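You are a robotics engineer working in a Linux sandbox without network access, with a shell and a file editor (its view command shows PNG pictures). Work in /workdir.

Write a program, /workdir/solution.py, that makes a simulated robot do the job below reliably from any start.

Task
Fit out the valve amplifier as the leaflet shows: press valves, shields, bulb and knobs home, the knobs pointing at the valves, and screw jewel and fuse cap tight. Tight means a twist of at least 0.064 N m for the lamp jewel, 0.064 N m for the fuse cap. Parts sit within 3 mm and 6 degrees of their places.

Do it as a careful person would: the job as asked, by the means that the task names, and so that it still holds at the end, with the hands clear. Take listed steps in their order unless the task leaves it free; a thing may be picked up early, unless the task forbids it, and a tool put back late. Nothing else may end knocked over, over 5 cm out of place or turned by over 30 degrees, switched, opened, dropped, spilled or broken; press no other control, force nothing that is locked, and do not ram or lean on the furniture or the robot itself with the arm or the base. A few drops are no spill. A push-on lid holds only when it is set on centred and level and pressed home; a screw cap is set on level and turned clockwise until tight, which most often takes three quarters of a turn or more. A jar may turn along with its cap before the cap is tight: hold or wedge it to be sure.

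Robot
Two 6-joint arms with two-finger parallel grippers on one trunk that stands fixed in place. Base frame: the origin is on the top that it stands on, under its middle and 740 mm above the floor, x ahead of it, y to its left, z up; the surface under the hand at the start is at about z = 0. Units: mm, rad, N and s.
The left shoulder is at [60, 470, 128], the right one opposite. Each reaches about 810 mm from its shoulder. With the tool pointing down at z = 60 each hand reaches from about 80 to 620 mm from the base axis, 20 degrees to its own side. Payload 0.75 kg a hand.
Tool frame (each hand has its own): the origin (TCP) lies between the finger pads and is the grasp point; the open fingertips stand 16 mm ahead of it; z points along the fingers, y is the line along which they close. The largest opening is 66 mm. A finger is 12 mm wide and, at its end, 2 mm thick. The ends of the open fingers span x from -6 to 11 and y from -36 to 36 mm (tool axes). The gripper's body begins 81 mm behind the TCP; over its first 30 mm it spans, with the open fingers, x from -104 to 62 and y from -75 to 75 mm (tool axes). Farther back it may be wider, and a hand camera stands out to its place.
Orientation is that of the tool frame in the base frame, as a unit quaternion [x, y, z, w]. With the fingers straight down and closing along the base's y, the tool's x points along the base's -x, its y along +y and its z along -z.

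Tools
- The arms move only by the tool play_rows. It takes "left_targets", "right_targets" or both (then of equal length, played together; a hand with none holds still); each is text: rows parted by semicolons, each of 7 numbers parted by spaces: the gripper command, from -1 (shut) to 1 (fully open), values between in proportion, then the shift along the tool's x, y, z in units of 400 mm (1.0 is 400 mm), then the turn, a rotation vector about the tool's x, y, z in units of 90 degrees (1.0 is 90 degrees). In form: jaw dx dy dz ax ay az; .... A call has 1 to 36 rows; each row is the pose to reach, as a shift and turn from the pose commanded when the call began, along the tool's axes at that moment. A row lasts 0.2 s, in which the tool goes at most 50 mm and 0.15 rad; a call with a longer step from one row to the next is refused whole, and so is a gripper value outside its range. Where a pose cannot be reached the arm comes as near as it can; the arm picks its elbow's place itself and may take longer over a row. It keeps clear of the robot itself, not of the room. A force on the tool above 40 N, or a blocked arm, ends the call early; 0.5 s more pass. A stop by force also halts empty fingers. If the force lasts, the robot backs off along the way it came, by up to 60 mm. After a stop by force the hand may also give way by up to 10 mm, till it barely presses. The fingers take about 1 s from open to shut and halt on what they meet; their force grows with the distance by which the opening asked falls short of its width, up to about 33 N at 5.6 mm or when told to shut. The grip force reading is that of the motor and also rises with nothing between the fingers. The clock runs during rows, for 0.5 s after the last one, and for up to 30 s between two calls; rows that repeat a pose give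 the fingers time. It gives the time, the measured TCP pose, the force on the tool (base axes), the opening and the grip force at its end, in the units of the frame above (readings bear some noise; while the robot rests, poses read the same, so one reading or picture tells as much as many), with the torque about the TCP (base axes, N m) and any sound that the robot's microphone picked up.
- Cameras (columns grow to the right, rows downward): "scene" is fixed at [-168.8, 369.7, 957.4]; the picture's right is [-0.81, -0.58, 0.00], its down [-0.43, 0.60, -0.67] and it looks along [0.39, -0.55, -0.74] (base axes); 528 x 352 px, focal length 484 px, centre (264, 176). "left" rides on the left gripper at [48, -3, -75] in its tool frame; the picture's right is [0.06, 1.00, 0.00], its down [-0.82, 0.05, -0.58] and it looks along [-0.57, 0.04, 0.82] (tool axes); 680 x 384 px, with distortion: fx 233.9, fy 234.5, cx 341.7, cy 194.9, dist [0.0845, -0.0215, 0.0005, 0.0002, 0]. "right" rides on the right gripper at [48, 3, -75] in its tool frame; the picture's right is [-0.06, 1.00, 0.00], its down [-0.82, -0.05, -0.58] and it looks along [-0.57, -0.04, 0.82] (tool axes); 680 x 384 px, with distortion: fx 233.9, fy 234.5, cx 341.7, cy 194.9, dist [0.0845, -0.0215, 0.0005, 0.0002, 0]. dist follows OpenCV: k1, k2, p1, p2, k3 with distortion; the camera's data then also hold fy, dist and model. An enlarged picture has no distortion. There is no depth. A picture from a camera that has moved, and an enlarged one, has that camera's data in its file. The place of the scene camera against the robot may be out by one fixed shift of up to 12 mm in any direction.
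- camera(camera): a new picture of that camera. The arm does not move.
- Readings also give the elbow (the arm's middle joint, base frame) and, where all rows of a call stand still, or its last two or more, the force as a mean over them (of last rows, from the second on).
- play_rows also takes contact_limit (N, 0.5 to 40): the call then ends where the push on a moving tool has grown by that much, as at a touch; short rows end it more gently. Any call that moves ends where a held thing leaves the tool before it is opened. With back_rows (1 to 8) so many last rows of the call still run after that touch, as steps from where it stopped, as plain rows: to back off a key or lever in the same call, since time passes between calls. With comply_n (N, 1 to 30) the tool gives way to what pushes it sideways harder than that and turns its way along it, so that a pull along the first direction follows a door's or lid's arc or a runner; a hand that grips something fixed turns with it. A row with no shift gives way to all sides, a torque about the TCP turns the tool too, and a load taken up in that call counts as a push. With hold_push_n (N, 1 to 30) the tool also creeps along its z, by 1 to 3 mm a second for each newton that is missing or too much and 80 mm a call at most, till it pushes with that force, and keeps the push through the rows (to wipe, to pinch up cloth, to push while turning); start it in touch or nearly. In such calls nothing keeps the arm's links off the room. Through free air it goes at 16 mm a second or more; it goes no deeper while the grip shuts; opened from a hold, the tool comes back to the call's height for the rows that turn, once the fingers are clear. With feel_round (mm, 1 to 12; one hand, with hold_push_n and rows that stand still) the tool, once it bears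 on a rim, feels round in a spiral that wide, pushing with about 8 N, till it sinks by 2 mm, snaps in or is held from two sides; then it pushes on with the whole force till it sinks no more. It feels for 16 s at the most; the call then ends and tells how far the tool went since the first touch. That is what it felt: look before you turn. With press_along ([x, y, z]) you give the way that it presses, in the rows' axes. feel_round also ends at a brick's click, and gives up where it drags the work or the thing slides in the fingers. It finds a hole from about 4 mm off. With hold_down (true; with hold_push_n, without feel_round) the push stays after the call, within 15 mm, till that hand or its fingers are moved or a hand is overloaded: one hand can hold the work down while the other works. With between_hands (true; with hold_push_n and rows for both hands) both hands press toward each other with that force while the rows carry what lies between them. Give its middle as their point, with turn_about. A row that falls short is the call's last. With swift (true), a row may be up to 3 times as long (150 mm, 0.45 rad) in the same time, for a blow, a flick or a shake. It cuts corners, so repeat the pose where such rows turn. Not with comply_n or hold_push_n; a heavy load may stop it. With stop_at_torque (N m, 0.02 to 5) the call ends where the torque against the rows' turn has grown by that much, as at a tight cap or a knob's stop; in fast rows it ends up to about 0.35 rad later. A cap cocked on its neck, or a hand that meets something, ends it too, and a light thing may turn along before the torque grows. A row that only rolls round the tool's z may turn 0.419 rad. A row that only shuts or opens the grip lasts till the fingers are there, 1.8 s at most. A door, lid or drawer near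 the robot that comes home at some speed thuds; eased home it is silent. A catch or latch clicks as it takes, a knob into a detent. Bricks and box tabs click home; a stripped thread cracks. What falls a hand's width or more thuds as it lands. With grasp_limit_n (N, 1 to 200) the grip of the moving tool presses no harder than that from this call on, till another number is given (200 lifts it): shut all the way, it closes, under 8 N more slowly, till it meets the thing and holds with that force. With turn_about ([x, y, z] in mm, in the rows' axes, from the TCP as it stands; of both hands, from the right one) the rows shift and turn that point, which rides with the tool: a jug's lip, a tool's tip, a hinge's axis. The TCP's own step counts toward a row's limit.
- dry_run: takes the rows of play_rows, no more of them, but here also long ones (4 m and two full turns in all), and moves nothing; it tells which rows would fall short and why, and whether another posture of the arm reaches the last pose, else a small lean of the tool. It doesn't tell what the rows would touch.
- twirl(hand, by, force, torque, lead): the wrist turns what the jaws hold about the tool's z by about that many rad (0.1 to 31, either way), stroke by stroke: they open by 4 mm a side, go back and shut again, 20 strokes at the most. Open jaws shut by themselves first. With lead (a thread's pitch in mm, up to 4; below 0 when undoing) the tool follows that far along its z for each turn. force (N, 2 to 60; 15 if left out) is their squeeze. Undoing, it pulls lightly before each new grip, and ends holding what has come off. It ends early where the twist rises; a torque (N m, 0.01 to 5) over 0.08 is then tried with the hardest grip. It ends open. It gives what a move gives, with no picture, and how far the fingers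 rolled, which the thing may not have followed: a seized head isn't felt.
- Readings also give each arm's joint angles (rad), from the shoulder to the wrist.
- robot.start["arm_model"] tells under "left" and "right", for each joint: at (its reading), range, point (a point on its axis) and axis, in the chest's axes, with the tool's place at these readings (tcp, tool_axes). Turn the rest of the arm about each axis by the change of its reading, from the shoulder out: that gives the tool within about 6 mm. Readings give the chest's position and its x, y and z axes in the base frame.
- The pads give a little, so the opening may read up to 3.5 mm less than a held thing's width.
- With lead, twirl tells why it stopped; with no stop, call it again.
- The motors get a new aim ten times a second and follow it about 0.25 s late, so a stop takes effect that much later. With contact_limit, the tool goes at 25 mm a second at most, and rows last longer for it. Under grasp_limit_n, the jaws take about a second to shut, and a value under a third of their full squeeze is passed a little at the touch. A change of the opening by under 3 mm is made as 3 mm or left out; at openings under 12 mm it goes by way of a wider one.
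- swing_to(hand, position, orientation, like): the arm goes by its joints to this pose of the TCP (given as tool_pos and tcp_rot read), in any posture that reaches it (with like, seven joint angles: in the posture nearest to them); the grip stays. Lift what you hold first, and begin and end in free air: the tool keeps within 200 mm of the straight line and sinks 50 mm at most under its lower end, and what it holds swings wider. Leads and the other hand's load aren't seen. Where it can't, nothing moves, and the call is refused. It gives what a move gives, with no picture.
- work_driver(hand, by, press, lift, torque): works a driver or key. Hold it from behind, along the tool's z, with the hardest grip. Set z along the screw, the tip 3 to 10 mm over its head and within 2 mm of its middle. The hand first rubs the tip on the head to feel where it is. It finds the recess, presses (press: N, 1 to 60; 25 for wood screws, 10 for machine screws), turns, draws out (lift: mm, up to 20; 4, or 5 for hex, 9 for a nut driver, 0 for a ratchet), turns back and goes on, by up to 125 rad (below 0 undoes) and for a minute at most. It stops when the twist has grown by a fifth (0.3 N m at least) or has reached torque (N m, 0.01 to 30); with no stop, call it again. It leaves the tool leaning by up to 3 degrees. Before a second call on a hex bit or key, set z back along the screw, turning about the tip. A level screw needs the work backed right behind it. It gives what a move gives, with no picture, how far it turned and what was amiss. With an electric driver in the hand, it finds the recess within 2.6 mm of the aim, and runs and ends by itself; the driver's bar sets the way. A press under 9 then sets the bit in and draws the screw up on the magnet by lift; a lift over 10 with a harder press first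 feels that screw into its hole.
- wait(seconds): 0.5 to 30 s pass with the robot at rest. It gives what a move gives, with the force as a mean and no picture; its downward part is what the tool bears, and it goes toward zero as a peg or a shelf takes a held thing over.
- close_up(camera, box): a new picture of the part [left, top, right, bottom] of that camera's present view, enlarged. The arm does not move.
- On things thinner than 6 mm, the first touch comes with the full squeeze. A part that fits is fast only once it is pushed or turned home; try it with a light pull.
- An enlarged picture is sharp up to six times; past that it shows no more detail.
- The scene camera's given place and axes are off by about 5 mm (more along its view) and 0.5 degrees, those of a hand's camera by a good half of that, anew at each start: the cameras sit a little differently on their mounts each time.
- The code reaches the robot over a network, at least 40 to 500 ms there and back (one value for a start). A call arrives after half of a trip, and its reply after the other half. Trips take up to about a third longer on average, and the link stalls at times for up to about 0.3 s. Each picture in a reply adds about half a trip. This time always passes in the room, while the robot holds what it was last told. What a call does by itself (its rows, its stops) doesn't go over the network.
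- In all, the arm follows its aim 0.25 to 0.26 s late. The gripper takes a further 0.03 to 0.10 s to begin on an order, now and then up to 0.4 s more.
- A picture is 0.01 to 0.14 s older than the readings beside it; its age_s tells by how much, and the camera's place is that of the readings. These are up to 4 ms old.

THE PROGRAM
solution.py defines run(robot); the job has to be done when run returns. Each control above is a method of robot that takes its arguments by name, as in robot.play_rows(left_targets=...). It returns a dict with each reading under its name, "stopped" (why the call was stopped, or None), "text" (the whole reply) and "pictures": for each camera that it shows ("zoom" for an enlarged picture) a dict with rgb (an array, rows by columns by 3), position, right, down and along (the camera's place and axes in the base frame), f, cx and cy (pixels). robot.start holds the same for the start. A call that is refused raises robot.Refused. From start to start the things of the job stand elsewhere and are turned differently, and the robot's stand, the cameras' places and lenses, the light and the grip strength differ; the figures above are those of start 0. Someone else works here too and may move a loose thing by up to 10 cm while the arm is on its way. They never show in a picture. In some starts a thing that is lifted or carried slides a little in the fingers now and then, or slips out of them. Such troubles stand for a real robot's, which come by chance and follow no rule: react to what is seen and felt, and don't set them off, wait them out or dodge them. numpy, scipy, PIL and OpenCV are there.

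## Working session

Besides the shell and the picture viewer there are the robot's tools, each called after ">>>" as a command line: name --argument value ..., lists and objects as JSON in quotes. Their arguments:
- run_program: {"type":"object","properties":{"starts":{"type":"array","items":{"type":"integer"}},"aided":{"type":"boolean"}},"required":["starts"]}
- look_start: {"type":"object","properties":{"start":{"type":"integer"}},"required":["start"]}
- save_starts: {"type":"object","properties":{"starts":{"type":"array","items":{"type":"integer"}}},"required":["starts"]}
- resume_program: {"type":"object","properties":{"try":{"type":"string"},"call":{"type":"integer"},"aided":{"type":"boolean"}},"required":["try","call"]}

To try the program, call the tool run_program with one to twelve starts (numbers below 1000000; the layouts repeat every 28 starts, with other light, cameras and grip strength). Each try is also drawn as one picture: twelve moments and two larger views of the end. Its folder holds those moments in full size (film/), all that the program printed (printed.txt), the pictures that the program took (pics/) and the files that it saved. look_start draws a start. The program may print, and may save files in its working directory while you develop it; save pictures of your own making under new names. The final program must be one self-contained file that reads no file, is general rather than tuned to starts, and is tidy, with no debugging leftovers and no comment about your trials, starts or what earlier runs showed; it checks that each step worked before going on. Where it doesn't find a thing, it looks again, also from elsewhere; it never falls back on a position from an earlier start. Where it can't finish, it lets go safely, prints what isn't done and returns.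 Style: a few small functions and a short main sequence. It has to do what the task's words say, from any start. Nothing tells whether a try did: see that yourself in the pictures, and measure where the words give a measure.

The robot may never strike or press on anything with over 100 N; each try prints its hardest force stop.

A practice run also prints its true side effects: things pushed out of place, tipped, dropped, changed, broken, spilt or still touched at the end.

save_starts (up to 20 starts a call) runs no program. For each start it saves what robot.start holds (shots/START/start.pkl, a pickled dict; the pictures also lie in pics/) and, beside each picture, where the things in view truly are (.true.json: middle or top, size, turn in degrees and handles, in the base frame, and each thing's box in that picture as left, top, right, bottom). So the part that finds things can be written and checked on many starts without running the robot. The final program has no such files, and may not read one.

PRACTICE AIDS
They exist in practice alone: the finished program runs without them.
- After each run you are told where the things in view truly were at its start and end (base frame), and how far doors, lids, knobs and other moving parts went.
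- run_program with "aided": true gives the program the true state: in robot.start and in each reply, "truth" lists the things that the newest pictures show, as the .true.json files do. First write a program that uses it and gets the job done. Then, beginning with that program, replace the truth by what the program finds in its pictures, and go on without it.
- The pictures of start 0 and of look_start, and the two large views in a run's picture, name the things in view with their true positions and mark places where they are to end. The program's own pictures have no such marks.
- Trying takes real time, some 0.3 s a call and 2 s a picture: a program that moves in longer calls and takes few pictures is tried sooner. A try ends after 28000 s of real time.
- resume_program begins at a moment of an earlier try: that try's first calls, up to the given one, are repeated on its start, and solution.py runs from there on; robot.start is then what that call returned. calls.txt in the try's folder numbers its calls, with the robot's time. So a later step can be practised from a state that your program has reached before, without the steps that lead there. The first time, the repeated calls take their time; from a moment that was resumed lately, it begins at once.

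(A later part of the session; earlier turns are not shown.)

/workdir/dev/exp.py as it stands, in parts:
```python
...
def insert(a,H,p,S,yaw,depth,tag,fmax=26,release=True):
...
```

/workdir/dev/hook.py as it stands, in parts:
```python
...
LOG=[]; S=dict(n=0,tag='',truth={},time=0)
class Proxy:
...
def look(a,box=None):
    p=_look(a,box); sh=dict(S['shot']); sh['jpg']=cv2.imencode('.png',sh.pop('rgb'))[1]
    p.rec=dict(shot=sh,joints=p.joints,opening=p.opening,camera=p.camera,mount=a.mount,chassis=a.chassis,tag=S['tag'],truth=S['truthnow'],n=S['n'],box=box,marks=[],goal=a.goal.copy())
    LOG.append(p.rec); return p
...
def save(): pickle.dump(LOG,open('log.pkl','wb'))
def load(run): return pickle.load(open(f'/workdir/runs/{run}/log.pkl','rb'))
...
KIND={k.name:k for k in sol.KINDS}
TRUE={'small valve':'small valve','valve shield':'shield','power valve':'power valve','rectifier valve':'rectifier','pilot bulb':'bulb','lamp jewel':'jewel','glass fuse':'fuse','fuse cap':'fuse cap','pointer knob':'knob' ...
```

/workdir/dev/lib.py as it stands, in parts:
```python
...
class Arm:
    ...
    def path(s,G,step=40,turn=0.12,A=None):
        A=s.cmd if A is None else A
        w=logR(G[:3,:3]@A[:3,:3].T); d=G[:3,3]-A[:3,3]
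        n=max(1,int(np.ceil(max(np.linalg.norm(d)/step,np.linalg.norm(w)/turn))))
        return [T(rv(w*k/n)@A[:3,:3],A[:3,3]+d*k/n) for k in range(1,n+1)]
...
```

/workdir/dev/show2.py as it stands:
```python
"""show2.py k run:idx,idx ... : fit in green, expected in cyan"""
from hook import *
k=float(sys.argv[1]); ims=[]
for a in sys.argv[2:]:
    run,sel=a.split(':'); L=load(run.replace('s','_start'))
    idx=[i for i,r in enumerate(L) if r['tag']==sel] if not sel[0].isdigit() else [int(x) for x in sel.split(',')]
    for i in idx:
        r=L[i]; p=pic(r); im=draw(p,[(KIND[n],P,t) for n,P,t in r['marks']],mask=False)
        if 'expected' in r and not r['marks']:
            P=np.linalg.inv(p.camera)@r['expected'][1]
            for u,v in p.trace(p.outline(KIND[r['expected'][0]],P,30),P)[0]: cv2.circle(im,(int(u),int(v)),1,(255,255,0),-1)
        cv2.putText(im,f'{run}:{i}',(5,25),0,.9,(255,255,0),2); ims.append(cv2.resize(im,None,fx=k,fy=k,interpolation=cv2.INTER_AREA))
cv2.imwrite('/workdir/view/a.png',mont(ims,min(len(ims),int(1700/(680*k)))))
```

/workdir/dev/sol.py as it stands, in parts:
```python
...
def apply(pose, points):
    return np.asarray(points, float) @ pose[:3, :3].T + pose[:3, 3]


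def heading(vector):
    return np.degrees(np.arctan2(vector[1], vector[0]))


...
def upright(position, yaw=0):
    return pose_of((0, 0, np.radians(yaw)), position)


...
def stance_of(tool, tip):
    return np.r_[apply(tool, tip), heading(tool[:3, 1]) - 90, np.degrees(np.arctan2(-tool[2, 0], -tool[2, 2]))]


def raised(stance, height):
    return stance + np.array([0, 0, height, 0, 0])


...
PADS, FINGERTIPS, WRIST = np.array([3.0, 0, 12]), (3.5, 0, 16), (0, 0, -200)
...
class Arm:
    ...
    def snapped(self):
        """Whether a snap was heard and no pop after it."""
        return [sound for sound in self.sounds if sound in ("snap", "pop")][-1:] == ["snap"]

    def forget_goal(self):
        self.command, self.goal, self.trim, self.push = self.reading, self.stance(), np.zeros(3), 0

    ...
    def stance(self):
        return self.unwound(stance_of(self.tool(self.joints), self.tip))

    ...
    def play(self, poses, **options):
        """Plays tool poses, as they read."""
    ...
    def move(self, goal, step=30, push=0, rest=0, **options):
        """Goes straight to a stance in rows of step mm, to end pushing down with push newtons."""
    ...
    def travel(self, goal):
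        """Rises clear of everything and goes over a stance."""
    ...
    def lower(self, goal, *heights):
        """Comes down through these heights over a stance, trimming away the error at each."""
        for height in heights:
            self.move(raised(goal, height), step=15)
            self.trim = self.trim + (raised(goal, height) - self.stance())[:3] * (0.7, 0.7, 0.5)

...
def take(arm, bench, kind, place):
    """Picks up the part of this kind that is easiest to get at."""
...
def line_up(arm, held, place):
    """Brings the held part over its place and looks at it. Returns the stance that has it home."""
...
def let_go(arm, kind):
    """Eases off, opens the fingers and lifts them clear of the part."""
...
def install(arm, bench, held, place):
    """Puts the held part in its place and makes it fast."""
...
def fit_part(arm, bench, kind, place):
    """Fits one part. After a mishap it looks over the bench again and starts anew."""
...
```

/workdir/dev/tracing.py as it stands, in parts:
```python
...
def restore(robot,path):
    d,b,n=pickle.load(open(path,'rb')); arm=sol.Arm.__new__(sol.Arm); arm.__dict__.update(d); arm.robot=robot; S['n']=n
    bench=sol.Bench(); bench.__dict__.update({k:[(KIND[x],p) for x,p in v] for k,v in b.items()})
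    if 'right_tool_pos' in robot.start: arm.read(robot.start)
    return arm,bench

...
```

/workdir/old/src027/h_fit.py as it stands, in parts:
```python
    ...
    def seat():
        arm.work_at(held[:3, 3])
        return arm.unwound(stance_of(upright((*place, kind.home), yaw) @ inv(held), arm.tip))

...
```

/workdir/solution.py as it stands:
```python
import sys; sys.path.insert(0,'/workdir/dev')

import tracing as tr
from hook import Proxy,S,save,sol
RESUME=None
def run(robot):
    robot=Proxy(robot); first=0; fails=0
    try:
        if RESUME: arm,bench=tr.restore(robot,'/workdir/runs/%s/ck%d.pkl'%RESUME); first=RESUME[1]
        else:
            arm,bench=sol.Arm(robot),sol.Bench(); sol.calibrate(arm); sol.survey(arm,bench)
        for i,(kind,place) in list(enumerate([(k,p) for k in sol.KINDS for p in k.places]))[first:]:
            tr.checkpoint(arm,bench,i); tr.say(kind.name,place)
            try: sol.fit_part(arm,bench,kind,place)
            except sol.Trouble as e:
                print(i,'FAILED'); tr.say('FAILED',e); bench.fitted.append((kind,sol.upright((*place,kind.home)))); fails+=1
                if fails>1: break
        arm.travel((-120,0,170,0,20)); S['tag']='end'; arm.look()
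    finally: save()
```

```bash
cd /workdir/dev && cat > t_kn.py <<'EOF'
from hook import *
from sol import *
import glob,re
W=upright((378,-210,51.5))
def knobs(*runs):
  for d in sorted(sum([glob.glob('/workdir/runs/'+a+'*') for a in runs],[])):
    run=os.path.basename(d); L=load(run)
    for i,r in enumerate(L):
        if r['tag']!='hover' or r.get('expected',[''])[0]!='knob' or not r['truth']: continue
        n,P=r['expected']; k=KIND[n]; tool=r['camera']@inv(r['mount']); c=apply(P,(3.5,0,8))
        t=min([t for t in r['truth'] if TRUE.get(t['name'])==n],key=lambda t:norm(apply(inv(W),t['centre'])-c),default=None)
        tc=apply(inv(W),t['centre'])
        yield run,i,r,k,P,tool,c,tc,t
if __name__=='__main__':
  for run,i,r,k,P,tool,c,tc,t in knobs('028'):
    Q=r['marks'][0][1]; d=apply(Q,(3.5,0,8))-c
    print(run[-2:],i,'o',r['opening'],'pitch %.0f'%stance_of(tool,PADS)[4],'true',(tc-c).round(1) if norm(tc-c)<15 else '-','tilt',t['tilt'],'turn',t.get('turn'),'fit',d.round(1),'head %.1f lean %.1f'%(heading(Q[:3,0]),np.degrees(np.arcsin(Q[0,2]))),r['marks'][0][2])
EOF
python t_kn.py; python show2.py 0.6 028s39:hover >/dev/null; python - <<'EOF'
from hook import *
L=load('028_start39'); print([t for t in L[79]['truth'] if 'knob' in t['name']])
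EOF
```

```text
28 54 o 10.5 pitch -0 true [-1.1  0.  -0. ] tilt 0 turn None fit [ 0.4 -0.2 -0.5] head -0.3 lean 0.1 0.48
28 57 o 10.5 pitch -0 true [-1.8  0.7  0.3] tilt 3 turn None fit [-1.   0.1 -0.4] head -0.4 lean 0.0 0.51
28 60 o 10.5 pitch 0 true - tilt 0 turn None fit [-0.3  0.3 -1.1] head 0.3 lean -0.0 0.42
28 63 o 10.5 pitch -0 true [-0.4  0.1 -0.2] tilt 0 turn None fit [-0.  -0.1  0.5] head 0.7 lean -0.1 0.47
28 69 o 10.5 pitch -0 true [ 0.2 -0.  -0.4] tilt 0 turn None fit [ 0.3 -0.1 -0.6] head -0.4 lean -0.2 0.47
30 54 o 10.6 pitch 0 true [ 0.1 -0.1 -0.6] tilt 0 turn None fit [0.3 0.1 0.7] head -0.1 lean -0.2 0.44
30 57 o 10.6 pitch -0 true - tilt 0 turn None fit [-0.4  0.3  0.1] head 0.1 lean 0.1 0.40
30 60 o 10.6 pitch -1 true [-1.6 -0.3  1.1] tilt 0 turn None fit [-0.5 -0.  -1. ] head 0.1 lean 0.2 0.46
30 63 o 10.6 pitch 20 true [-0.  -0.6 -1. ] tilt 1 turn None fit [-0.4 -0.1 -0.1] head -1.2 lean 0.3 0.61
30 66 o 10.6 pitch 20 true [-1.1  0.7 -0.7] tilt 4 turn None fit [-0.1  0.7  1. ] head 0.1 lean 0.1 0.66
31 54 o 10.4 pitch -1 true [-0.7 -0.8  0.2] tilt 1 turn None fit [-0.2 -0.5  0.8] head -0.7 lean 0.3 0.52
31 63 o 10.4 pitch -1 true [-1.7 -0.8 -0.4] tilt 0 turn None fit [-1.3 -0.9 -1.4] head -1.9 lean 0.2 0.56
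31 69 o 10.4 pitch -0 true - tilt 0 turn None fit [-1.2 -0.2  0.6] head 0.5 lean 0.1 0.46
31 79 o 10.4 pitch -0 true [-0.6 -0.4  1.3] tilt 1 turn None fit [ 1.  -0.6  0.7] head -1.0 lean 0.1 0.47
31 88 o 10.4 pitch 0 true [-1.8 -0.2  1.2] tilt 0 turn None fit [-1.2 -0.3  0.5] head -0.6 lean 0.1 0.44
33 54 o 10.4 pitch 0 true [-0.  -0.4  1.4] tilt 0 turn None fit [ 1.9 -0.7  0.2] head 0.1 lean -0.1 0.32
33 58 o 10.4 pitch 0 true [-0.4 -0.1  1.1] tilt 0 turn None fit [ 0.3 -0.3 -0.7] head 0.5 lean -0.1 0.22
33 64 o 10.4 pitch 0 true [-0.4 -0.2  0.1] tilt 0 turn None fit [ 0.1 -0.5 -0.9] head -0.0 lean -0.1 0.27
33 69 o 10.4 pitch 0 true - tilt 0 turn None fit [-1.1 -0.3 -1.2] head 0.2 lean -0.0 0.38
33 72 o 10.4 pitch 0 true [-2.1 -0.1  0.7] tilt 1 turn None fit [-1.5 -0.2 -1.2] head 0.6 lean -0.1 0.33
33 75 o 10.4 pitch 20 true [ 2.2 -0.7 -1.3] tilt 0 turn None fit [ 1.6 -0.4  0.5] head -3.7 lean -0.2 0.62
34 54 o 10.4 pitch -0 true [-1.5  0.7  0.3] tilt 1 turn None fit [-0.1  0.1 -1.6] head 0.0 lean 0.2 0.42
34 57 o 10.4 pitch -0 true [-1.9  0.2  0.2] tilt 0 turn None fit [-1.  -0.2  0.8] head -0.1 lean 0.1 0.46
34 60 o 10.4 pitch -0 true [-2.5  0.2 -0.6] tilt 0 turn None fit [-1.6 -0.5 -1.9] head 0.1 lean -0.0 0.48
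34 63 o 10.4 pitch 0 true - tilt 0 turn None fit [-0.1 -0.2  0.9] head 0.1 lean -0.2 0.42
34 66 o 10.4 pitch 20 true [-1.   0.  -1.5] tilt 1 turn None fit [-1.4 -0.5  0.5] head -2.8 lean 0.1 0.66
37 54 o 10.4 pitch 0 true [ 0.3  0.1 -1. ] tilt 1 turn None fit [ 0.2 -0.3 -0.1] head -0.5 lean -0.0 0.52
37 57 o 10.4 pitch 0 true [-0.2  0.5  0.3] tilt 1 turn None fit [-0.2 -0.   0.1] head -0.8 lean -0.1 0.51
37 60 o 10.4 pitch 0 true [ 0.8 -0.2 -0.5] tilt 0 turn None fit [ 0.9 -0.2 -0.1] head -0.0 lean -0.0 0.47
37 63 o 10.4 pitch 0 true - tilt 0 turn None fit [-0.1 -0.3 -0.1] head -0.2 lean -0.2 0.45
37 66 o 10.4 pitch 10 true [ 1.1 -0.5 -0.1] tilt 0 turn None fit [ 1.4 -0.8 -1. ] head -0.2 lean -0.2 0.49
38 54 o 10.4 pitch -0 true [-1.   0.3 -0.8] tilt 3 turn None fit [ 0.  -0.3  0. ] head -0.4 lean 0.1 0.50
38 57 o 10.4 pitch 0 true - tilt 0 turn None fit [ 1.5 -0.5 -0.2] head -0.2 lean -0.0 0.47
38 60 o 10.3 pitch -0 true [-2.9 -0.2  0.2] tilt 3 turn None fit [-1.8 -0.6  0.6] head -1.5 lean 0.2 0.53
38 69 o 10.4 pitch -0 true [-0.5 -0.2 -0.2] tilt 1 turn None fit [ 1.2 -1.1  0.3] head -0.1 lean 0.1 0.46
38 75 o 10.4 pitch -0 true [-2.7 -0.9 -0. ] tilt 3 turn None fit [-2.1 -0.7  0.7] head 0.1 lean 0.1 0.53
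39 61 o 10.5 pitch -0 true [-2.2 -0.2  0.3] tilt 3 turn None fit [-0.7 -0.2  0.4] head 0.1 lean 0.2 0.10
39 64 o 10.5 pitch -0 true [-2.4 -0.4  1.5] tilt 1 turn None fit [-0.7 -0.1 -1.5] head 0.4 lean 0.3 0.21
39 70 o 10.5 pitch 0 true [-1.4 -0.4  0.6] tilt 1 turn None fit [-0.7 -0.  -1.3] head 1.0 lean -0.0 0.16
39 73 o 10.1 pitch 10 true [-3.1 -0.5 -1.3] tilt 5 turn None fit [-4.  -0.3 -1.6] head -2.2 lean 0.1 0.04
39 79 o 10.5 pitch -0 true [-1.5 -0.3 -0.3] tilt 0 turn None fit [-5.4  2.5 -1.8] head -26.9 lean 0.1 0.15
40 54 o 10.4 pitch 0 true - tilt 0 turn None fit [ 0.3 -0.   0.8] head -0.5 lean 0.1 0.46
40 57 o 10.4 pitch -0 true [-0.4  0.4  0.2] tilt 0 turn None fit [-0.5 -0.   0.6] head -0.0 lean 0.2 0.45
40 60 o 10.4 pitch -0 true [ 1.  -0.4 -0.5] tilt 0 turn None fit [ 2.  -0.1 -0.6] head 0.6 lean 0.1 0.33
40 66 o 10.4 pitch -1 true [-0.7 -0.4 -0.6] tilt 1 turn None fit [-0.3 -0.   0.3] head 0.0 lean 0.2 0.47
40 72 o 10.4 pitch 0 true [-0.3  0.1 -1.1] tilt 0 turn None fit [ 0.4  0.  -0.6] head 0.2 lean 0.1 0.44
41 69 o 10.4 pitch -0 true [ 0.1 -0.4 -0.7] tilt 0 turn None fit [-0.4 -0.   0.8] head 0.2 lean 0.3 0.48
41 72 o 10.4 pitch -0 true [-0.4 -0.   0. ] tilt 0 turn None fit [ 1.  -0.2 -0. ] head -0.1 lean 0.2 0.42
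41 75 o 10.4 pitch -0 true - tilt 0 turn None fit [-1.5  0.3  0.5] head 0.1 lean 0.1 0.48
41 78 o 10.4 pitch 0 true [-0.6  0.5  0.7] tilt 0 turn None fit [ 0.2  0.3 -0.4] head 0.0 lean -0.1 0.41
41 84 o 10.4 pitch 0 true [ 1.2 -0.2 -0.1] tilt 0 turn None fit [1.4 0.2 0.9] head 0.1 lean 0.0 0.44
[{'name': 'pointer knob', 'centre': [325.0, -170.0, 61.0], 'size': [19.0, 32.0, 16.0], 'yaw': -90.0, 'tilt': 0, 'foot_top_z': [53.0, 69.0]}, {'name': 'pointer knob', 'centre': [325.0, -259.0, 92.0], 'size': [19.0, 32.0, 16.0], 'yaw': -90.0, 'tilt': 0, 'foot_top_z': [84.0, 100.0]}, {'name': 'pointer knob', 'centre': [325.0, -126.0, 61.0], 'size': [19.0, 32.0, 16.0], 'yaw': -90.0, 'tilt': 0, 'foot_top_z': [53.0, 69.0]}, {'name': 'pointer knob', 'centre': [325.0, -82.0, 61.0], 'size': [19.0, 32.0, 16.0], 'yaw': -89.0, 'tilt': 0, 'foot_top_z': [53.0, 69.0]}]
```

```bash
cd /workdir/dev && python show2.py 0.8 028s39:61,73,79 028s33:54,58 028s30:54
```

```text
(no output)
```

View /workdir/view/a.png

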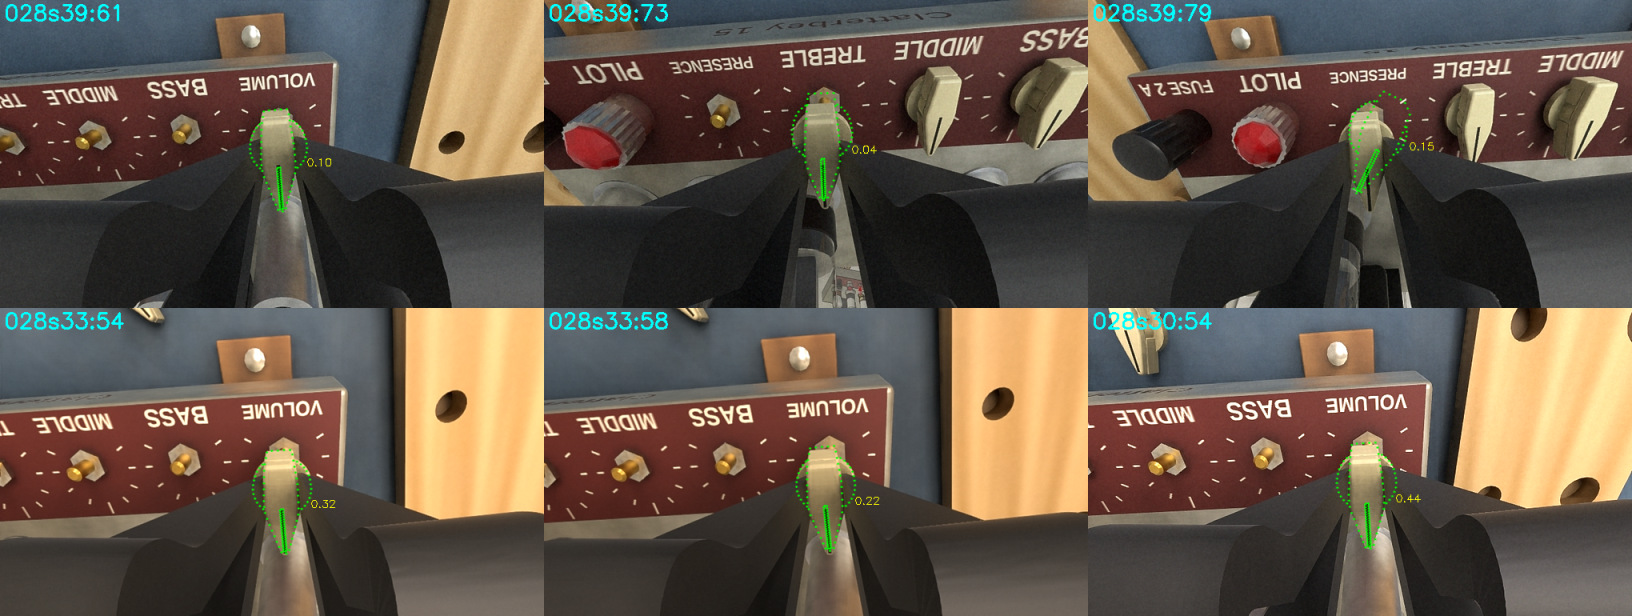

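```bash
cd /workdir && grep -l feel_round runs/*/solution.py | head; for r in $(grep -l feel_round runs/*/solution.py | head -3); do d=$(dirname $r); echo $d; grep -n feel_round $r; grep -i -m5 "felt\|feel" $d/printed.txt | cut -c1-300; done; awk '/^== 13 /,/^== 14 /' runs/028_start33/trace.txt | grep -B3 -E "MISS|led in" | grep -v "^--" | cut -c1-100 | awk 'NR%4!=1'
```

```text
    636 lead z 11.1 yaw -0 err -0.7 0.8 1.6 -0.3 0.1 push 0 F [ 0  2 10] T -0.01 o 10.4
    637 lead z 11.1 yaw -0 err -0.7 0.9 3.1 -0.3 0.1 push 0 F [ 0  1 12] T 0.00 o 10.4
  MISS
    646 lead z 9.2 yaw 0 err 0.2 0.5 1.2 0.2 0.1 push 0 F [ 1  2 11] T 0.01 o 10.4
    647 lead z 9.2 yaw 0 err 0.1 0.5 2.7 0.3 0.1 push 0 F [ 1  0 13] T 0.00 o 10.4
  MISS
    656 lead z 11.2 yaw 0 err -0.6 -0.0 3.2 -0.0 0.0 push 0 F [-1 -1 13] T -0.02 o 10.4
    657 lead z 11.2 yaw 0 err -0.5 0.2 4.7 -0.0 0.0 push 0 F [-1 -1 14] T 0.01 o 10.4
  MISS
    666 lead z 10.3 yaw 0 err 1.3 0.1 2.3 -0.0 0.0 push 0 F [ 1  0 11] T -0.04 o 10.4
    667 lead z 10.3 yaw 0 err 1.4 0.0 3.8 -0.0 0.0 push 0 F [ 0  0 14] T -0.02 o 10.4
  MISS
    676 lead z 11.2 yaw -0 err -0.9 -0.3 3.2 -0.1 0.0 push 0 F [-2 -2 12] T 0.00 o 10.4
    677 lead z 11.1 yaw -0 err -0.5 0.1 4.6 -0.1 0.1 push 0 F [-2 -3 14] T -0.01 o 10.4
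  MISS
    685 lead z 11.2 yaw 0 err 0.4 0.1 1.7 -0.0 0.1 push 0 F [1 1 9] T -0.03 o 10.4
    686 lead z 11.2 yaw 0 err 0.4 0.1 3.2 0.1 0.1 push 0 F [ 0  0 14] T 0.00 o 10.4
  MISS
    694 lead z 11.3 yaw 0 err -0.1 -0.2 1.8 -0.0 -0.1 push 0 F [-1 -2 11] T 0.00 o 10.4
    695 lead z 11.2 yaw 0 err 0.0 0.1 3.2 -0.0 -0.1 push 0 F [ 0 -1 13] T 0.02 o 10.4
  MISS
    705 lead z 10.1 yaw 0 err -0.0 -0.9 3.6 -0.0 0.0 push 0 F [-2 -2 12] T -0.03 o 10.4
    706 lead z 10.0 yaw 0 err -0.0 -0.9 5.0 -0.0 0.0 push 0 F [-2 -2 14] T -0.06 o 10.4
  MISS
    713 lead z 11.2 yaw -0 err 0.2 -0.1 0.2 -0.1 -0.1 push 0 F [0 0 7] T 0.02 o 10.4
    714 lead z 11.2 yaw -0 err 0.2 -0.1 1.7 -0.1 -0.1 push 0 F [ 0 -1 12] T 0.03 o 10.4
  MISS
    722 lead z 11.3 yaw -0 err -0.0 -0.4 1.8 -0.3 -0.1 push 0 F [ 1  1 10] T 0.01 o 10.4
    723 lead z 11.3 yaw -0 err 0.0 -0.2 3.3 -0.1 0.0 push 0 F [ 0  0 13] T 0.03 o 10.4
  MISS
    731 lead z 11.3 yaw -0 err -0.0 -0.3 1.8 -0.1 0.0 push 0 F [ 0  0 10] T -0.06 o 10.4
    732 lead z 11.3 yaw -0 err 0.1 -0.1 3.3 -0.1 0.0 push 0 F [ 0 -1 13] T 0.00 o 10.4
  MISS
    786 lead z 9.0 yaw -1 err 0.3 0.2 2.5 0.0 0.2 push 0 F [1 0 6] T -0.01 o 10.4
    787 lead z 6.1 yaw -1 err 0.9 -0.1 1.1 -0.1 0.2 push 0 F [2 1 3] T -0.01 o 10.4
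  led in
```

```bash
cd /workdir && grep "^==" runs/028_start33/trace.txt | tr '\n' ';'; cp solution.py dev/full.py; cat > solution.py <<'EOF'
import sys; sys.path.insert(0,'/workdir/dev')
import tracing as tr
from hook import Proxy,S,save,sol,np,TRUE,LOG
RESUME=('028_start33',13)
def run(robot):
    robot=Proxy(robot)
    try:
        arm,bench=tr.restore(robot,'/workdir/runs/%s/ck%d.pkl'%RESUME)
        kind,place=[(k,p) for k in sol.KINDS for p in k.places][RESUME[1]]
        kind.grasp=12
        held=sol.take(arm,bench,kind,place); seat=sol.line_up(arm,held,place)
        for n,(dx,dy) in enumerate([(0,0),(3,0),(-3,0),(0,3),(0,-3),(-2,2)]):
            aside=seat+(dx,dy,0,0,0); arm.sounds=[]
            arm.lower(aside,kind.depth+13,kind.depth+8,kind.depth+2)
            down=arm.command[:3,:3].T@(0,0,-1); t=S['time']
            arm.play([arm.command]*3,hold_push_n=5,feel_round=5,press_along=down.tolist())
            txt=robot.last['text']
            print((dx,dy),'%.0fs'%(S['time']-t),(arm.stance()-seat).round(1),arm.force,arm.opening,txt if n==0 else [l for l in txt.split('\n') if 'fe' in l and 'felt' in l or 'stopp' in l or 'heard' in l])
            if arm.snapped(): break
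            arm.forget_goal(); arm.adrift=True
            arm.move(sol.raised(arm.goal,25),step=6); arm.travel(seat); arm.lower(seat,kind.depth+35,kind.depth+20)
            arm.look(); print([(t['centre'],t['tilt']) for t in S['truthnow'] if TRUE.get(t['name'])==kind.name and t['centre'][2]>70])
    finally: save()
EOF
```

```text
== 0 call 29 t 71;== 1 call 62 t 117;== 2 call 96 t 157;== 3 call 130 t 196;== 4 call 173 t 248;== 5 call 215 t 299;== 6 call 264 t 353;== 7 call 300 t 396;== 8 call 336 t 439;== 9 call 372 t 481;== 10 call 407 t 520;== 11 call 486 t 686;== 12 call 527 t 730;== 13 call 609 t 896;== 14 call 793 t 1102;== 15 call 862 t 1202;== 16 call 904 t 1270;== 17 call 939 t 1315;
```

>>> resume_program --try "028_start33" --call 609 --aided true

```text
start 33: the program ran to its end; ended at 1056 s after 86 calls; force stops 0; side effects: amp knob3 is still touched; picture: runs/029_start33/film.png
truly, at the start (base frame, mm): glass fuse middle [363.0, -469.0, 24.0], turned -120.0 degrees; small valve middle [231.0, -12.0, 43.0], turned -81.0 degrees; valve shield middle [240.0, -462.0, 40.0], turned -120.0 degrees; small valve middle [315.0, 1.0, 43.0], turned -81.0 degrees; valve shield middle [310.0, -501.0, 40.0], turned -120.0 degrees; small valve middle [398.0, 15.0, 43.0], turned -81.0 degrees; valve shield middle [379.0, -541.0, 40.0], turned -120.0 degrees; power valve middle [222.0, 41.0, 49.0], turned -81.0 degrees; power valve middle [306.0, 55.0, 49.0], turned -81.0 degrees; rectifier valve middle [390.0, 68.0, 57.0], turned -81.0 degrees; pilot bulb middle [258.0, -410.0, 21.0], turned -120.0 degrees; lamp jewel middle [311.0, -440.0, 20.0], turned -120.0 degrees; fuse cap middle [415.0, -499.0, 17.0], turned -120.0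 degrees; pointer knob middle [236.0, -90.0, 8.0], turned -60.0 degrees; pointer knob middle [174.0, -254.0, 8.0], turned -155.0 degrees; pointer knob middle [258.0, -147.0, 8.0], turned -53.0 degrees
truly, at the end (base frame, mm): small valve middle [378.0, -84.0, 82.0], turned -121.0 degrees; valve shield middle [378.0, -84.0, 83.0], turned -73.0 degrees; valve shield middle [378.0, -130.0, 83.0], turned -60.0 degrees; small valve middle [378.0, -176.0, 82.0], turned -102.0 degrees; valve shield middle [378.0, -176.0, 83.0], turned -60.0 degrees; power valve middle [378.0, -228.0, 94.0], turned -111.0 degrees; power valve middle [378.0, -280.0, 94.0], turned -101.0 degrees; rectifier valve middle [378.0, -334.0, 102.0], turned -111.0 degrees; lamp jewel middle [322.0, -301.0, 73.0], turned -97.0 degrees; fuse cap middle [322.0, -343.0, 77.0], turned -89.0 degrees; pointer knob middle [236.0, -90.0, 8.0], turned -60.0 degrees; pointer knob middle [174.0, -254.0, 8.0], turned -155.0 degrees; pointer knob middle [258.0, -147.0, 8.0], turned -53.0 degrees; pointer knob middle [324.0, -82.0, 93.0], turned -90.0 degrees; pointer knob middle [242.0, -286.0, 8.0], turned -123.0 degrees; valve block middle [310.0, 29.0, 10.0], turned -81.0 degrees
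(0, 0) 18s [ 0.7  0.5 -1.9 -1.   0.8] 8.7 10.4 time_s: 941.8
left_tool_pos: [300.7, 470.0, 325.2]
left_tcp_rot: [-0.002, 1.0, 0.001, -0.005]
left_contact_force: [-0.3, -0.1, 0.4]
left_mean force: [0.04, 0.05, 0.01]
left_torque: [-0.02, 0.04, 0.0]
left_opening: 65.9
left_finger_force: 0.0
left_joint angles: [0.002, -0.333, 0.0, 1.587, -0.002, 1.899, 0.002]
left_elbow: [18.1, 470.1, 431.1]
right_tool_pos: [325.1, -78.7, 77.4]
right_tcp_rot: [0.012, 1.0, 0.005, 0.018]
right_contact_force: [-0.6, -8.0, 8.7]
right_mean force: [1.5, 0.04, 6.9]
right_torque: [0.08, 0.06, -0.01]
right_opening: 10.4
right_finger_force: 33.3
right_joint angles: [0.986, 0.445, 0.0, 1.452, -0.026, 1.216, 1.018]
right_elbow: [161.1, -318.0, 373.0]
right joints allow a turn about the tool's z of: [1.92, -4.014]
the right tool went since the first touch: [-0.6, -0.3, 0.0]
chest position: [0.2, -0.2, 127.8]
chest axes: [[1.0, 0.0, 0.0001], [0.0, 1.0, 0.0], [-0.0001, 0.0, 1.0]]
[([324.0, -82.0, 92.0], 0)]
(3, 0) 10s [ 1.3 -0.2 -1.8  1.4 -0.3] 0.6 10.4 ['stopped in row 3 (right hand): it sank and bears again, or is held from two sides; the commanded pose is now the measured one']
[([325.0, -81.0, 92.0], 1)]
(-3, 0) 15s [  8.5 -14.3   4.9  -0.1  -0.3] 0.3 10.4 []
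[([324.0, -81.0, 93.0], 0)]
(0, 3) 10s [ 0.8  0.  -2.2 -0.1  0.3] -0.3 10.4 ['stopped in row 3 (right hand): it sank and bears again, or is held from two sides; the commanded pose is now the measured one']
[([324.0, -81.0, 93.0], 1)]
(0, -3) 7s [ 1.3  0.3 -2.2  0.2 -0.1] 0.6 10.4 ['stopped in row 3 (right hand): it sank and bears again, or is held from two sides; the commanded pose is now the measured one']
[([324.0, -82.0, 93.0], 1)]
(-2, 2) 13s [ 1.  -0.1 -2.2  0.1  0.2] 0.3 10.4 ['stopped in row 3 (right hand): it sank and bears again, or is held from two sides; the commanded pose is now the measured one']
[([324.0, -82.0, 93.0], 1)]
```

```bash
cd /workdir && cat > solution.py <<'EOF'
import sys; sys.path.insert(0,'/workdir/dev')
import tracing as tr
from hook import Proxy,S,save,sol,np,TRUE,LOG
RESUME=('028_start33',2)
def run(robot):
    robot=Proxy(robot)
    try:
        arm,bench=tr.restore(robot,'/workdir/runs/%s/ck%d.pkl'%RESUME)
        for i,(kind,place) in list(enumerate([(k,p) for k in sol.KINDS for p in k.places]))[2:13]:
          if i in (2,3,6,9,11):
            held=sol.take(arm,bench,kind,place); seat=sol.line_up(arm,held,place); print(kind.name,seat.round())
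            for n,(dx,dy) in enumerate([(2,0),(-2,0),(0,2.5),(-2,-2)]):
                aside=seat+(dx,dy,0,0,0); arm.sounds=[]
                arm.lower(aside,kind.depth+13,kind.depth+8,kind.depth+2)
                down=arm.command[:3,:3].T@(0,0,-1); t=S['time']
                arm.play([arm.command]*3,hold_push_n=3,feel_round=4,press_along=down.tolist())
                txt=robot.last['text']
                print((dx,dy),'%.0fs'%(S['time']-t),(arm.stance()-seat).round(1),arm.force,arm.opening,[l[-60:] if 'went' in l else l[30:80] if 'stopp' in l else l for l in txt.split('\n') if 'went' in l or 'stopp' in l or 'heard' in l],end=' ')
                if arm.snapped(): break
                arm.forget_goal(); arm.adrift=True
                arm.move(sol.raised(arm.goal,seat[2]+kind.depth+20-arm.goal[2]),step=6); arm.travel(seat); arm.lower(seat,kind.depth+35,kind.depth+20)
                arm.look(); c=sol.apply(tr.W@arm.tool(arm.joints)@held.pose,(0,0,kind.height/2))
                print([((t['centre']-c).round(1),t['tilt']) for t in S['truthnow'] if TRUE.get(t['name'])==kind.name and np.linalg.norm(t['centre']-c)<20])
            if arm.snapped(): sol.let_go(arm,kind)
            else: sol.install(arm,bench,held,place)
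            bench.fitted.append((kind,sol.upright((*place,kind.home))))
          elif i in (10,): sol.fit_part(arm,bench,kind,place)
    finally: save()
EOF
```

```text
(no output)
```

>>> resume_program --try "028_start33" --call 96 --aided true

```text
start 33: the program ran to its end; ended at 1026 s after 541 calls; force stops 0; side effects: none; picture: runs/030_start33/film.png
truly, at the start (base frame, mm): glass fuse middle [363.0, -469.0, 24.0], turned -120.0 degrees; small valve middle [231.0, -12.0, 43.0], turned -81.0 degrees; valve shield middle [240.0, -462.0, 40.0], turned -120.0 degrees; small valve middle [315.0, 1.0, 43.0], turned -81.0 degrees; valve shield middle [310.0, -501.0, 40.0], turned -120.0 degrees; small valve middle [398.0, 15.0, 43.0], turned -81.0 degrees; valve shield middle [379.0, -541.0, 40.0], turned -120.0 degrees; power valve middle [222.0, 41.0, 49.0], turned -81.0 degrees; power valve middle [306.0, 55.0, 49.0], turned -81.0 degrees; rectifier valve middle [390.0, 68.0, 57.0], turned -81.0 degrees; pilot bulb middle [258.0, -410.0, 21.0], turned -120.0 degrees; lamp jewel middle [311.0, -440.0, 20.0], turned -120.0 degrees; fuse cap middle [415.0, -499.0, 17.0], turned -120.0 degrees; pointer knob middle [236.0, -90.0, 8.0], turned -60.0 degrees; pointer knob middle [174.0, -254.0, 8.0], turned -155.0 degrees; pointer knob middle [258.0, -147.0, 8.0], turned -53.0 degrees
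truly, at the end (base frame, mm): glass fuse middle [322.0, -343.0, 66.0], turned -95.0 degrees; valve shield middle [378.0, -84.0, 83.0], turned -75.0 degrees; small valve middle [378.0, -130.0, 82.0], turned -111.0 degrees; valve shield middle [309.0, -501.0, 40.0], turned -120.0 degrees; small valve middle [376.0, -179.0, 83.0], turned -104.0 degrees; valve shield middle [379.0, -541.0, 40.0], turned -120.0 degrees; power valve middle [379.0, -228.0, 94.0], turned -112.0 degrees; power valve middle [305.0, 54.0, 49.0], turned -81.0 degrees; rectifier valve middle [389.0, 68.0, 57.0], turned -81.0 degrees; lamp jewel middle [322.0, -301.0, 73.0], turned -87.0 degrees; fuse cap middle [414.0, -499.0, 17.0], turned -120.0 degrees; pointer knob middle [236.0, -90.0, 8.0], turned -60.0 degrees; pointer knob middle [174.0, -254.0, 8.0], turned -155.0 degrees; pointer knob middle [258.0, -147.0, 8.0], turned -53.0 degrees; pointer knob middle [181.0, -190.0, 8.0], turned -32.0 degrees; pointer knob middle [242.0, -286.0, 8.0], turned -123.0 degrees
ince the first touch: [0.7, 1.0, -48.3]', ' it sank and bears again, or is held from two side'] [(array([-0.5,  0.1, -0.3]), 2)]
power valve [  0. -18.   0.  40.  -0.]
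(2, 0) 14s [ 2.5  1.7  4.  -0.2 -0.5] 0.8 27.5 ['the right tool went since the first touch: [1.8, 1.6, -5.6]', ' it sank and bears again, or is held from two side'] [(array([ 0.1, -0.1,  0.8]), 4)]
(-2, 0) 18s [-0.9 -0.7  4.3 -1.1 -0.6] 3.4 27.5 ['the right tool went since the first touch: [0.7, -0.6, -5.4]'] [(array([0. , 0.4, 0.6]), 1)]
(0, 2.5) 18s [ 2.7  2.   3.6 -0.1 -0.9] 5.0 27.5 ['the right tool went since the first touch: [3.0, 1.4, -5.0]'] [(array([-0.2,  0.1,  0.6]), 5)]
(-2, -2) 15s [ 2.3  1.5  4.2 -0.1 -0.8] 1.5 27.5 ['the right tool went since the first touch: [4.4, 3.4, -5.1]', ' it sank and bears again, or is held from two side'] [(array([-0.3,  0.2,  0.8]), 3)]
bulb [-56. -91.  -2.  30.   0.]
(2, 0) 5s [ 0.9  0.5  0.8  0.2 -0.2] 3.6 8.6 ['the right tool went since the first touch: [-0.7, 0.4, -8.3]', ' it sank and bears again, or is held from two side'] [(array([-0.1, -0.1, -0.3]), 0)]
(-2, 0) 5s [ 0.2  0.6  0.8 -0.   0.6] 6.6 8.6 ['the right tool went since the first touch: [2.2, 0.0, -9.7]', ' it sank and bears again, or is held from two side'] [(array([-0.4, -0.5, -0.2]), 0)]
(0, 2.5) 6s [ 0.8  0.6  0.8 -0.3 -0.2] 6.9 8.6 ['the right tool went since the first touch: [1.0, -1.3, -9.2]', ' it sank and bears again, or is held from two side'] [(array([-0.6,  0.5, -0.3]), 1)]
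(-2, -2) 9s [ 0.9  0.2  1.1  0.2 -0. ] 3.2 8.6 ['the right tool went since the first touch: [2.8, 2.2, -9.7]', ' it sank and bears again, or is held from two side'] [(array([ 0.5,  0.1, -0.6]), 1)]
fuse [ -56. -133.   -2.   30.   -0.]
(2, 0) 7s [ 1.1  0.1  0.1 -0.1 -0.2] 2.1 4.8 ['he right tool went since the first touch: [-0.5, 0.3, -17.2]', ' it sank and bears again, or is held from two side'] [(array([0.1, 0.8, 0. ]), 1)]
(-2, 0) 9s [-1.3 -0.5  0.1 -0.5  0.3] 0.2 5.1 ['he right tool went since the first touch: [0.1, -1.2, -17.8]', ' it sank and bears again, or is held from two side'] [(array([ 1.1,  1. , -0.4]), 5)]
(0, 2.5) 10s [-0.6 -1.   0.1  0.1  0.5] 4.0 5.1 ['e right tool went since the first touch: [-1.5, -3.9, -17.9]', ' it sank and bears again, or is held from two side'] [(array([0.4, 0.5, 0.1]), 4)]
(-2, -2) 6s [-0.9 -0.9  0.3  0.3  0.6] 4.9 5.1 ['the right tool went since the first touch: [0.5, 0.5, -16.0]', ' it sank and bears again, or is held from two side'] [(array([0.8, 0.8, 0.3]), 4)]
```

```bash
cd /workdir && head -12 runs/030_start33/printed.txt | cut -c1-260; grep -n "heard\|TOP\|MISS\|TROUBLE" runs/030_start33/trace.txt | head -30
```

```text
small valve [ 0. 34.  1. 50. 11.]
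(2, 0) 17s [-0.7 -1.4  5.6 -0.5  0.5] 0.2 19.0 ['he right tool went since the first touch: [-1.7, -1.5, -2.5]', ' it sank and bears again, or is held from two side'] [(array([-1.5, -0.5,  0.7]), 5)]
(-2, 0) 17s [-22.8   8.7   6.6  -0.3  -0.4] -0.2 19.0 ['he right tool went since the first touch: [-20.3, 7.8, -0.3]'] [(array([-1.3, -0.1, -0. ]), 10)]
(0, 2.5) 18s [-1.7 -2.6  5.2  0.4  0.6] 6.4 19.0 ['he right tool went since the first touch: [-1.6, -5.5, -1.4]'] [(array([-1.4, -0.5,  0.2]), 9)]
(-2, -2) 7s [-1.7 -2.5  4.8  0.2 -0.4] 1.2 19.0 ['the right tool went since the first touch: [0.1, 0.0, -1.7]', ' it sank and bears again, or is held from two side'] [(array([-1.5, -0.7,  1.1]), 9)]
shield [  0. 126.   0.  50.   0.]
(2, 0) 10s [ 2.3  1.5  0.5 -0.1  1.7] 4.9 23.7 ['he right tool went since the first touch: [-1.2, 0.1, -51.3]', ' it sank and bears again, or is held from two side'] [(array([-0.9,  0.3,  0.4]), 5)]
(-2, 0) 11s [ 1.3  1.8  0.5 -0.2  2.1] 6.7 23.7 ['he right tool went since the first touch: [1.9, -0.3, -55.0]'] [(array([-0.7, -0.1, -0. ]), 2)]
(0, 2.5) 8s [ 1.5  1.6  0.3 -0.2  1.6] 5.3 23.7 ['the right tool went since the first touch: [0.2, -0.1, -5.3]', ' it sank and bears again, or is held from two side'] [(array([-0.4,  0.6,  0.4]), 3)]
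(-2, -2) 11s [ 0.9  0.9  6.6 -0.2  2.1] 1.7 23.5 ['the right tool went since the first touch: [0.7, 1.0, -48.3]', ' it sank and bears again, or is held from two side'] [(array([-0.5,  0.1, -0.3]), 2)]
power valve [  0. -18.   0.  40.  -0.]
(2, 0) 14s [ 2.5  1.7  4.  -0.2 -0.5] 0.8 27.5 ['the right tool went since the first touch: [1.8, 1.6, -5.6]', ' it sank and bears again, or is held from two side'] [(array([ 0.1, -0.1,  0.8]), 4)]
24:    STOP 119 stopped in row 3 (right hand): it sank and bears again, or is held from two sides; the commanded pose is now the measured one
49:    STOP 152 stopped in row 3 (right hand): it sank and bears again, or is held from two sides; the commanded pose is now the measured one
71:  MISS
84:  MISS
96:    198 heard: snap
123:    STOP 224 stopped in row 3 (right hand): it sank and bears again, or is held from two sides; the commanded pose is now the measured one
140:    STOP 246 stopped in row 3 (right hand): it sank and bears again, or is held from two sides; the commanded pose is now the measured one
149:    STOP 257 stopped in row 3 (right hand): it sank and bears again, or is held from two sides; the commanded pose is now the measured one
182:    291 heard: snap
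209:    STOP 317 stopped in row 3 (right hand): it sank and bears again, or is held from two sides; the commanded pose is now the measured one
234:    STOP 350 stopped in row 3 (right hand): it sank and bears again, or is held from two sides; the commanded pose is now the measured one
259:    376 heard: snap
286:    STOP 402 stopped in row 3 (right hand): it sank and bears again, or is held from two sides; the commanded pose is now the measured one
295:    STOP 413 stopped in row 3 (right hand): it sank and bears again, or is held from two sides; the commanded pose is now the measured one
304:    STOP 424 stopped in row 3 (right hand): it sank and bears again, or is held from two sides; the commanded pose is now the measured one
313:    STOP 435 stopped in row 3 (right hand): it sank and bears again, or is held from two sides; the commanded pose is now the measured one
336:    459 heard: snap
387:    STOP 517 stopped in row 33 (right hand): the torque grew by the amount asked; the commanded pose is now the measured one
396:    STOP 528 stopped in row 3 (right hand): the torque grew by the amount asked; the commanded pose is now the measured one
422:    STOP 554 stopped in row 3 (right hand): it sank and bears again, or is held from two sides; the commanded pose is now the measured one
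431:    STOP 565 stopped in row 3 (right hand): it sank and bears again, or is held from two sides; the commanded pose is now the measured one
440:    STOP 576 stopped in row 3 (right hand): it sank and bears again, or is held from two sides; the commanded pose is now the measured one
449:    STOP 587 stopped in row 3 (right hand): it sank and bears again, or is held from two sides; the commanded pose is now the measured one
468:  MISS
477:  MISS
```

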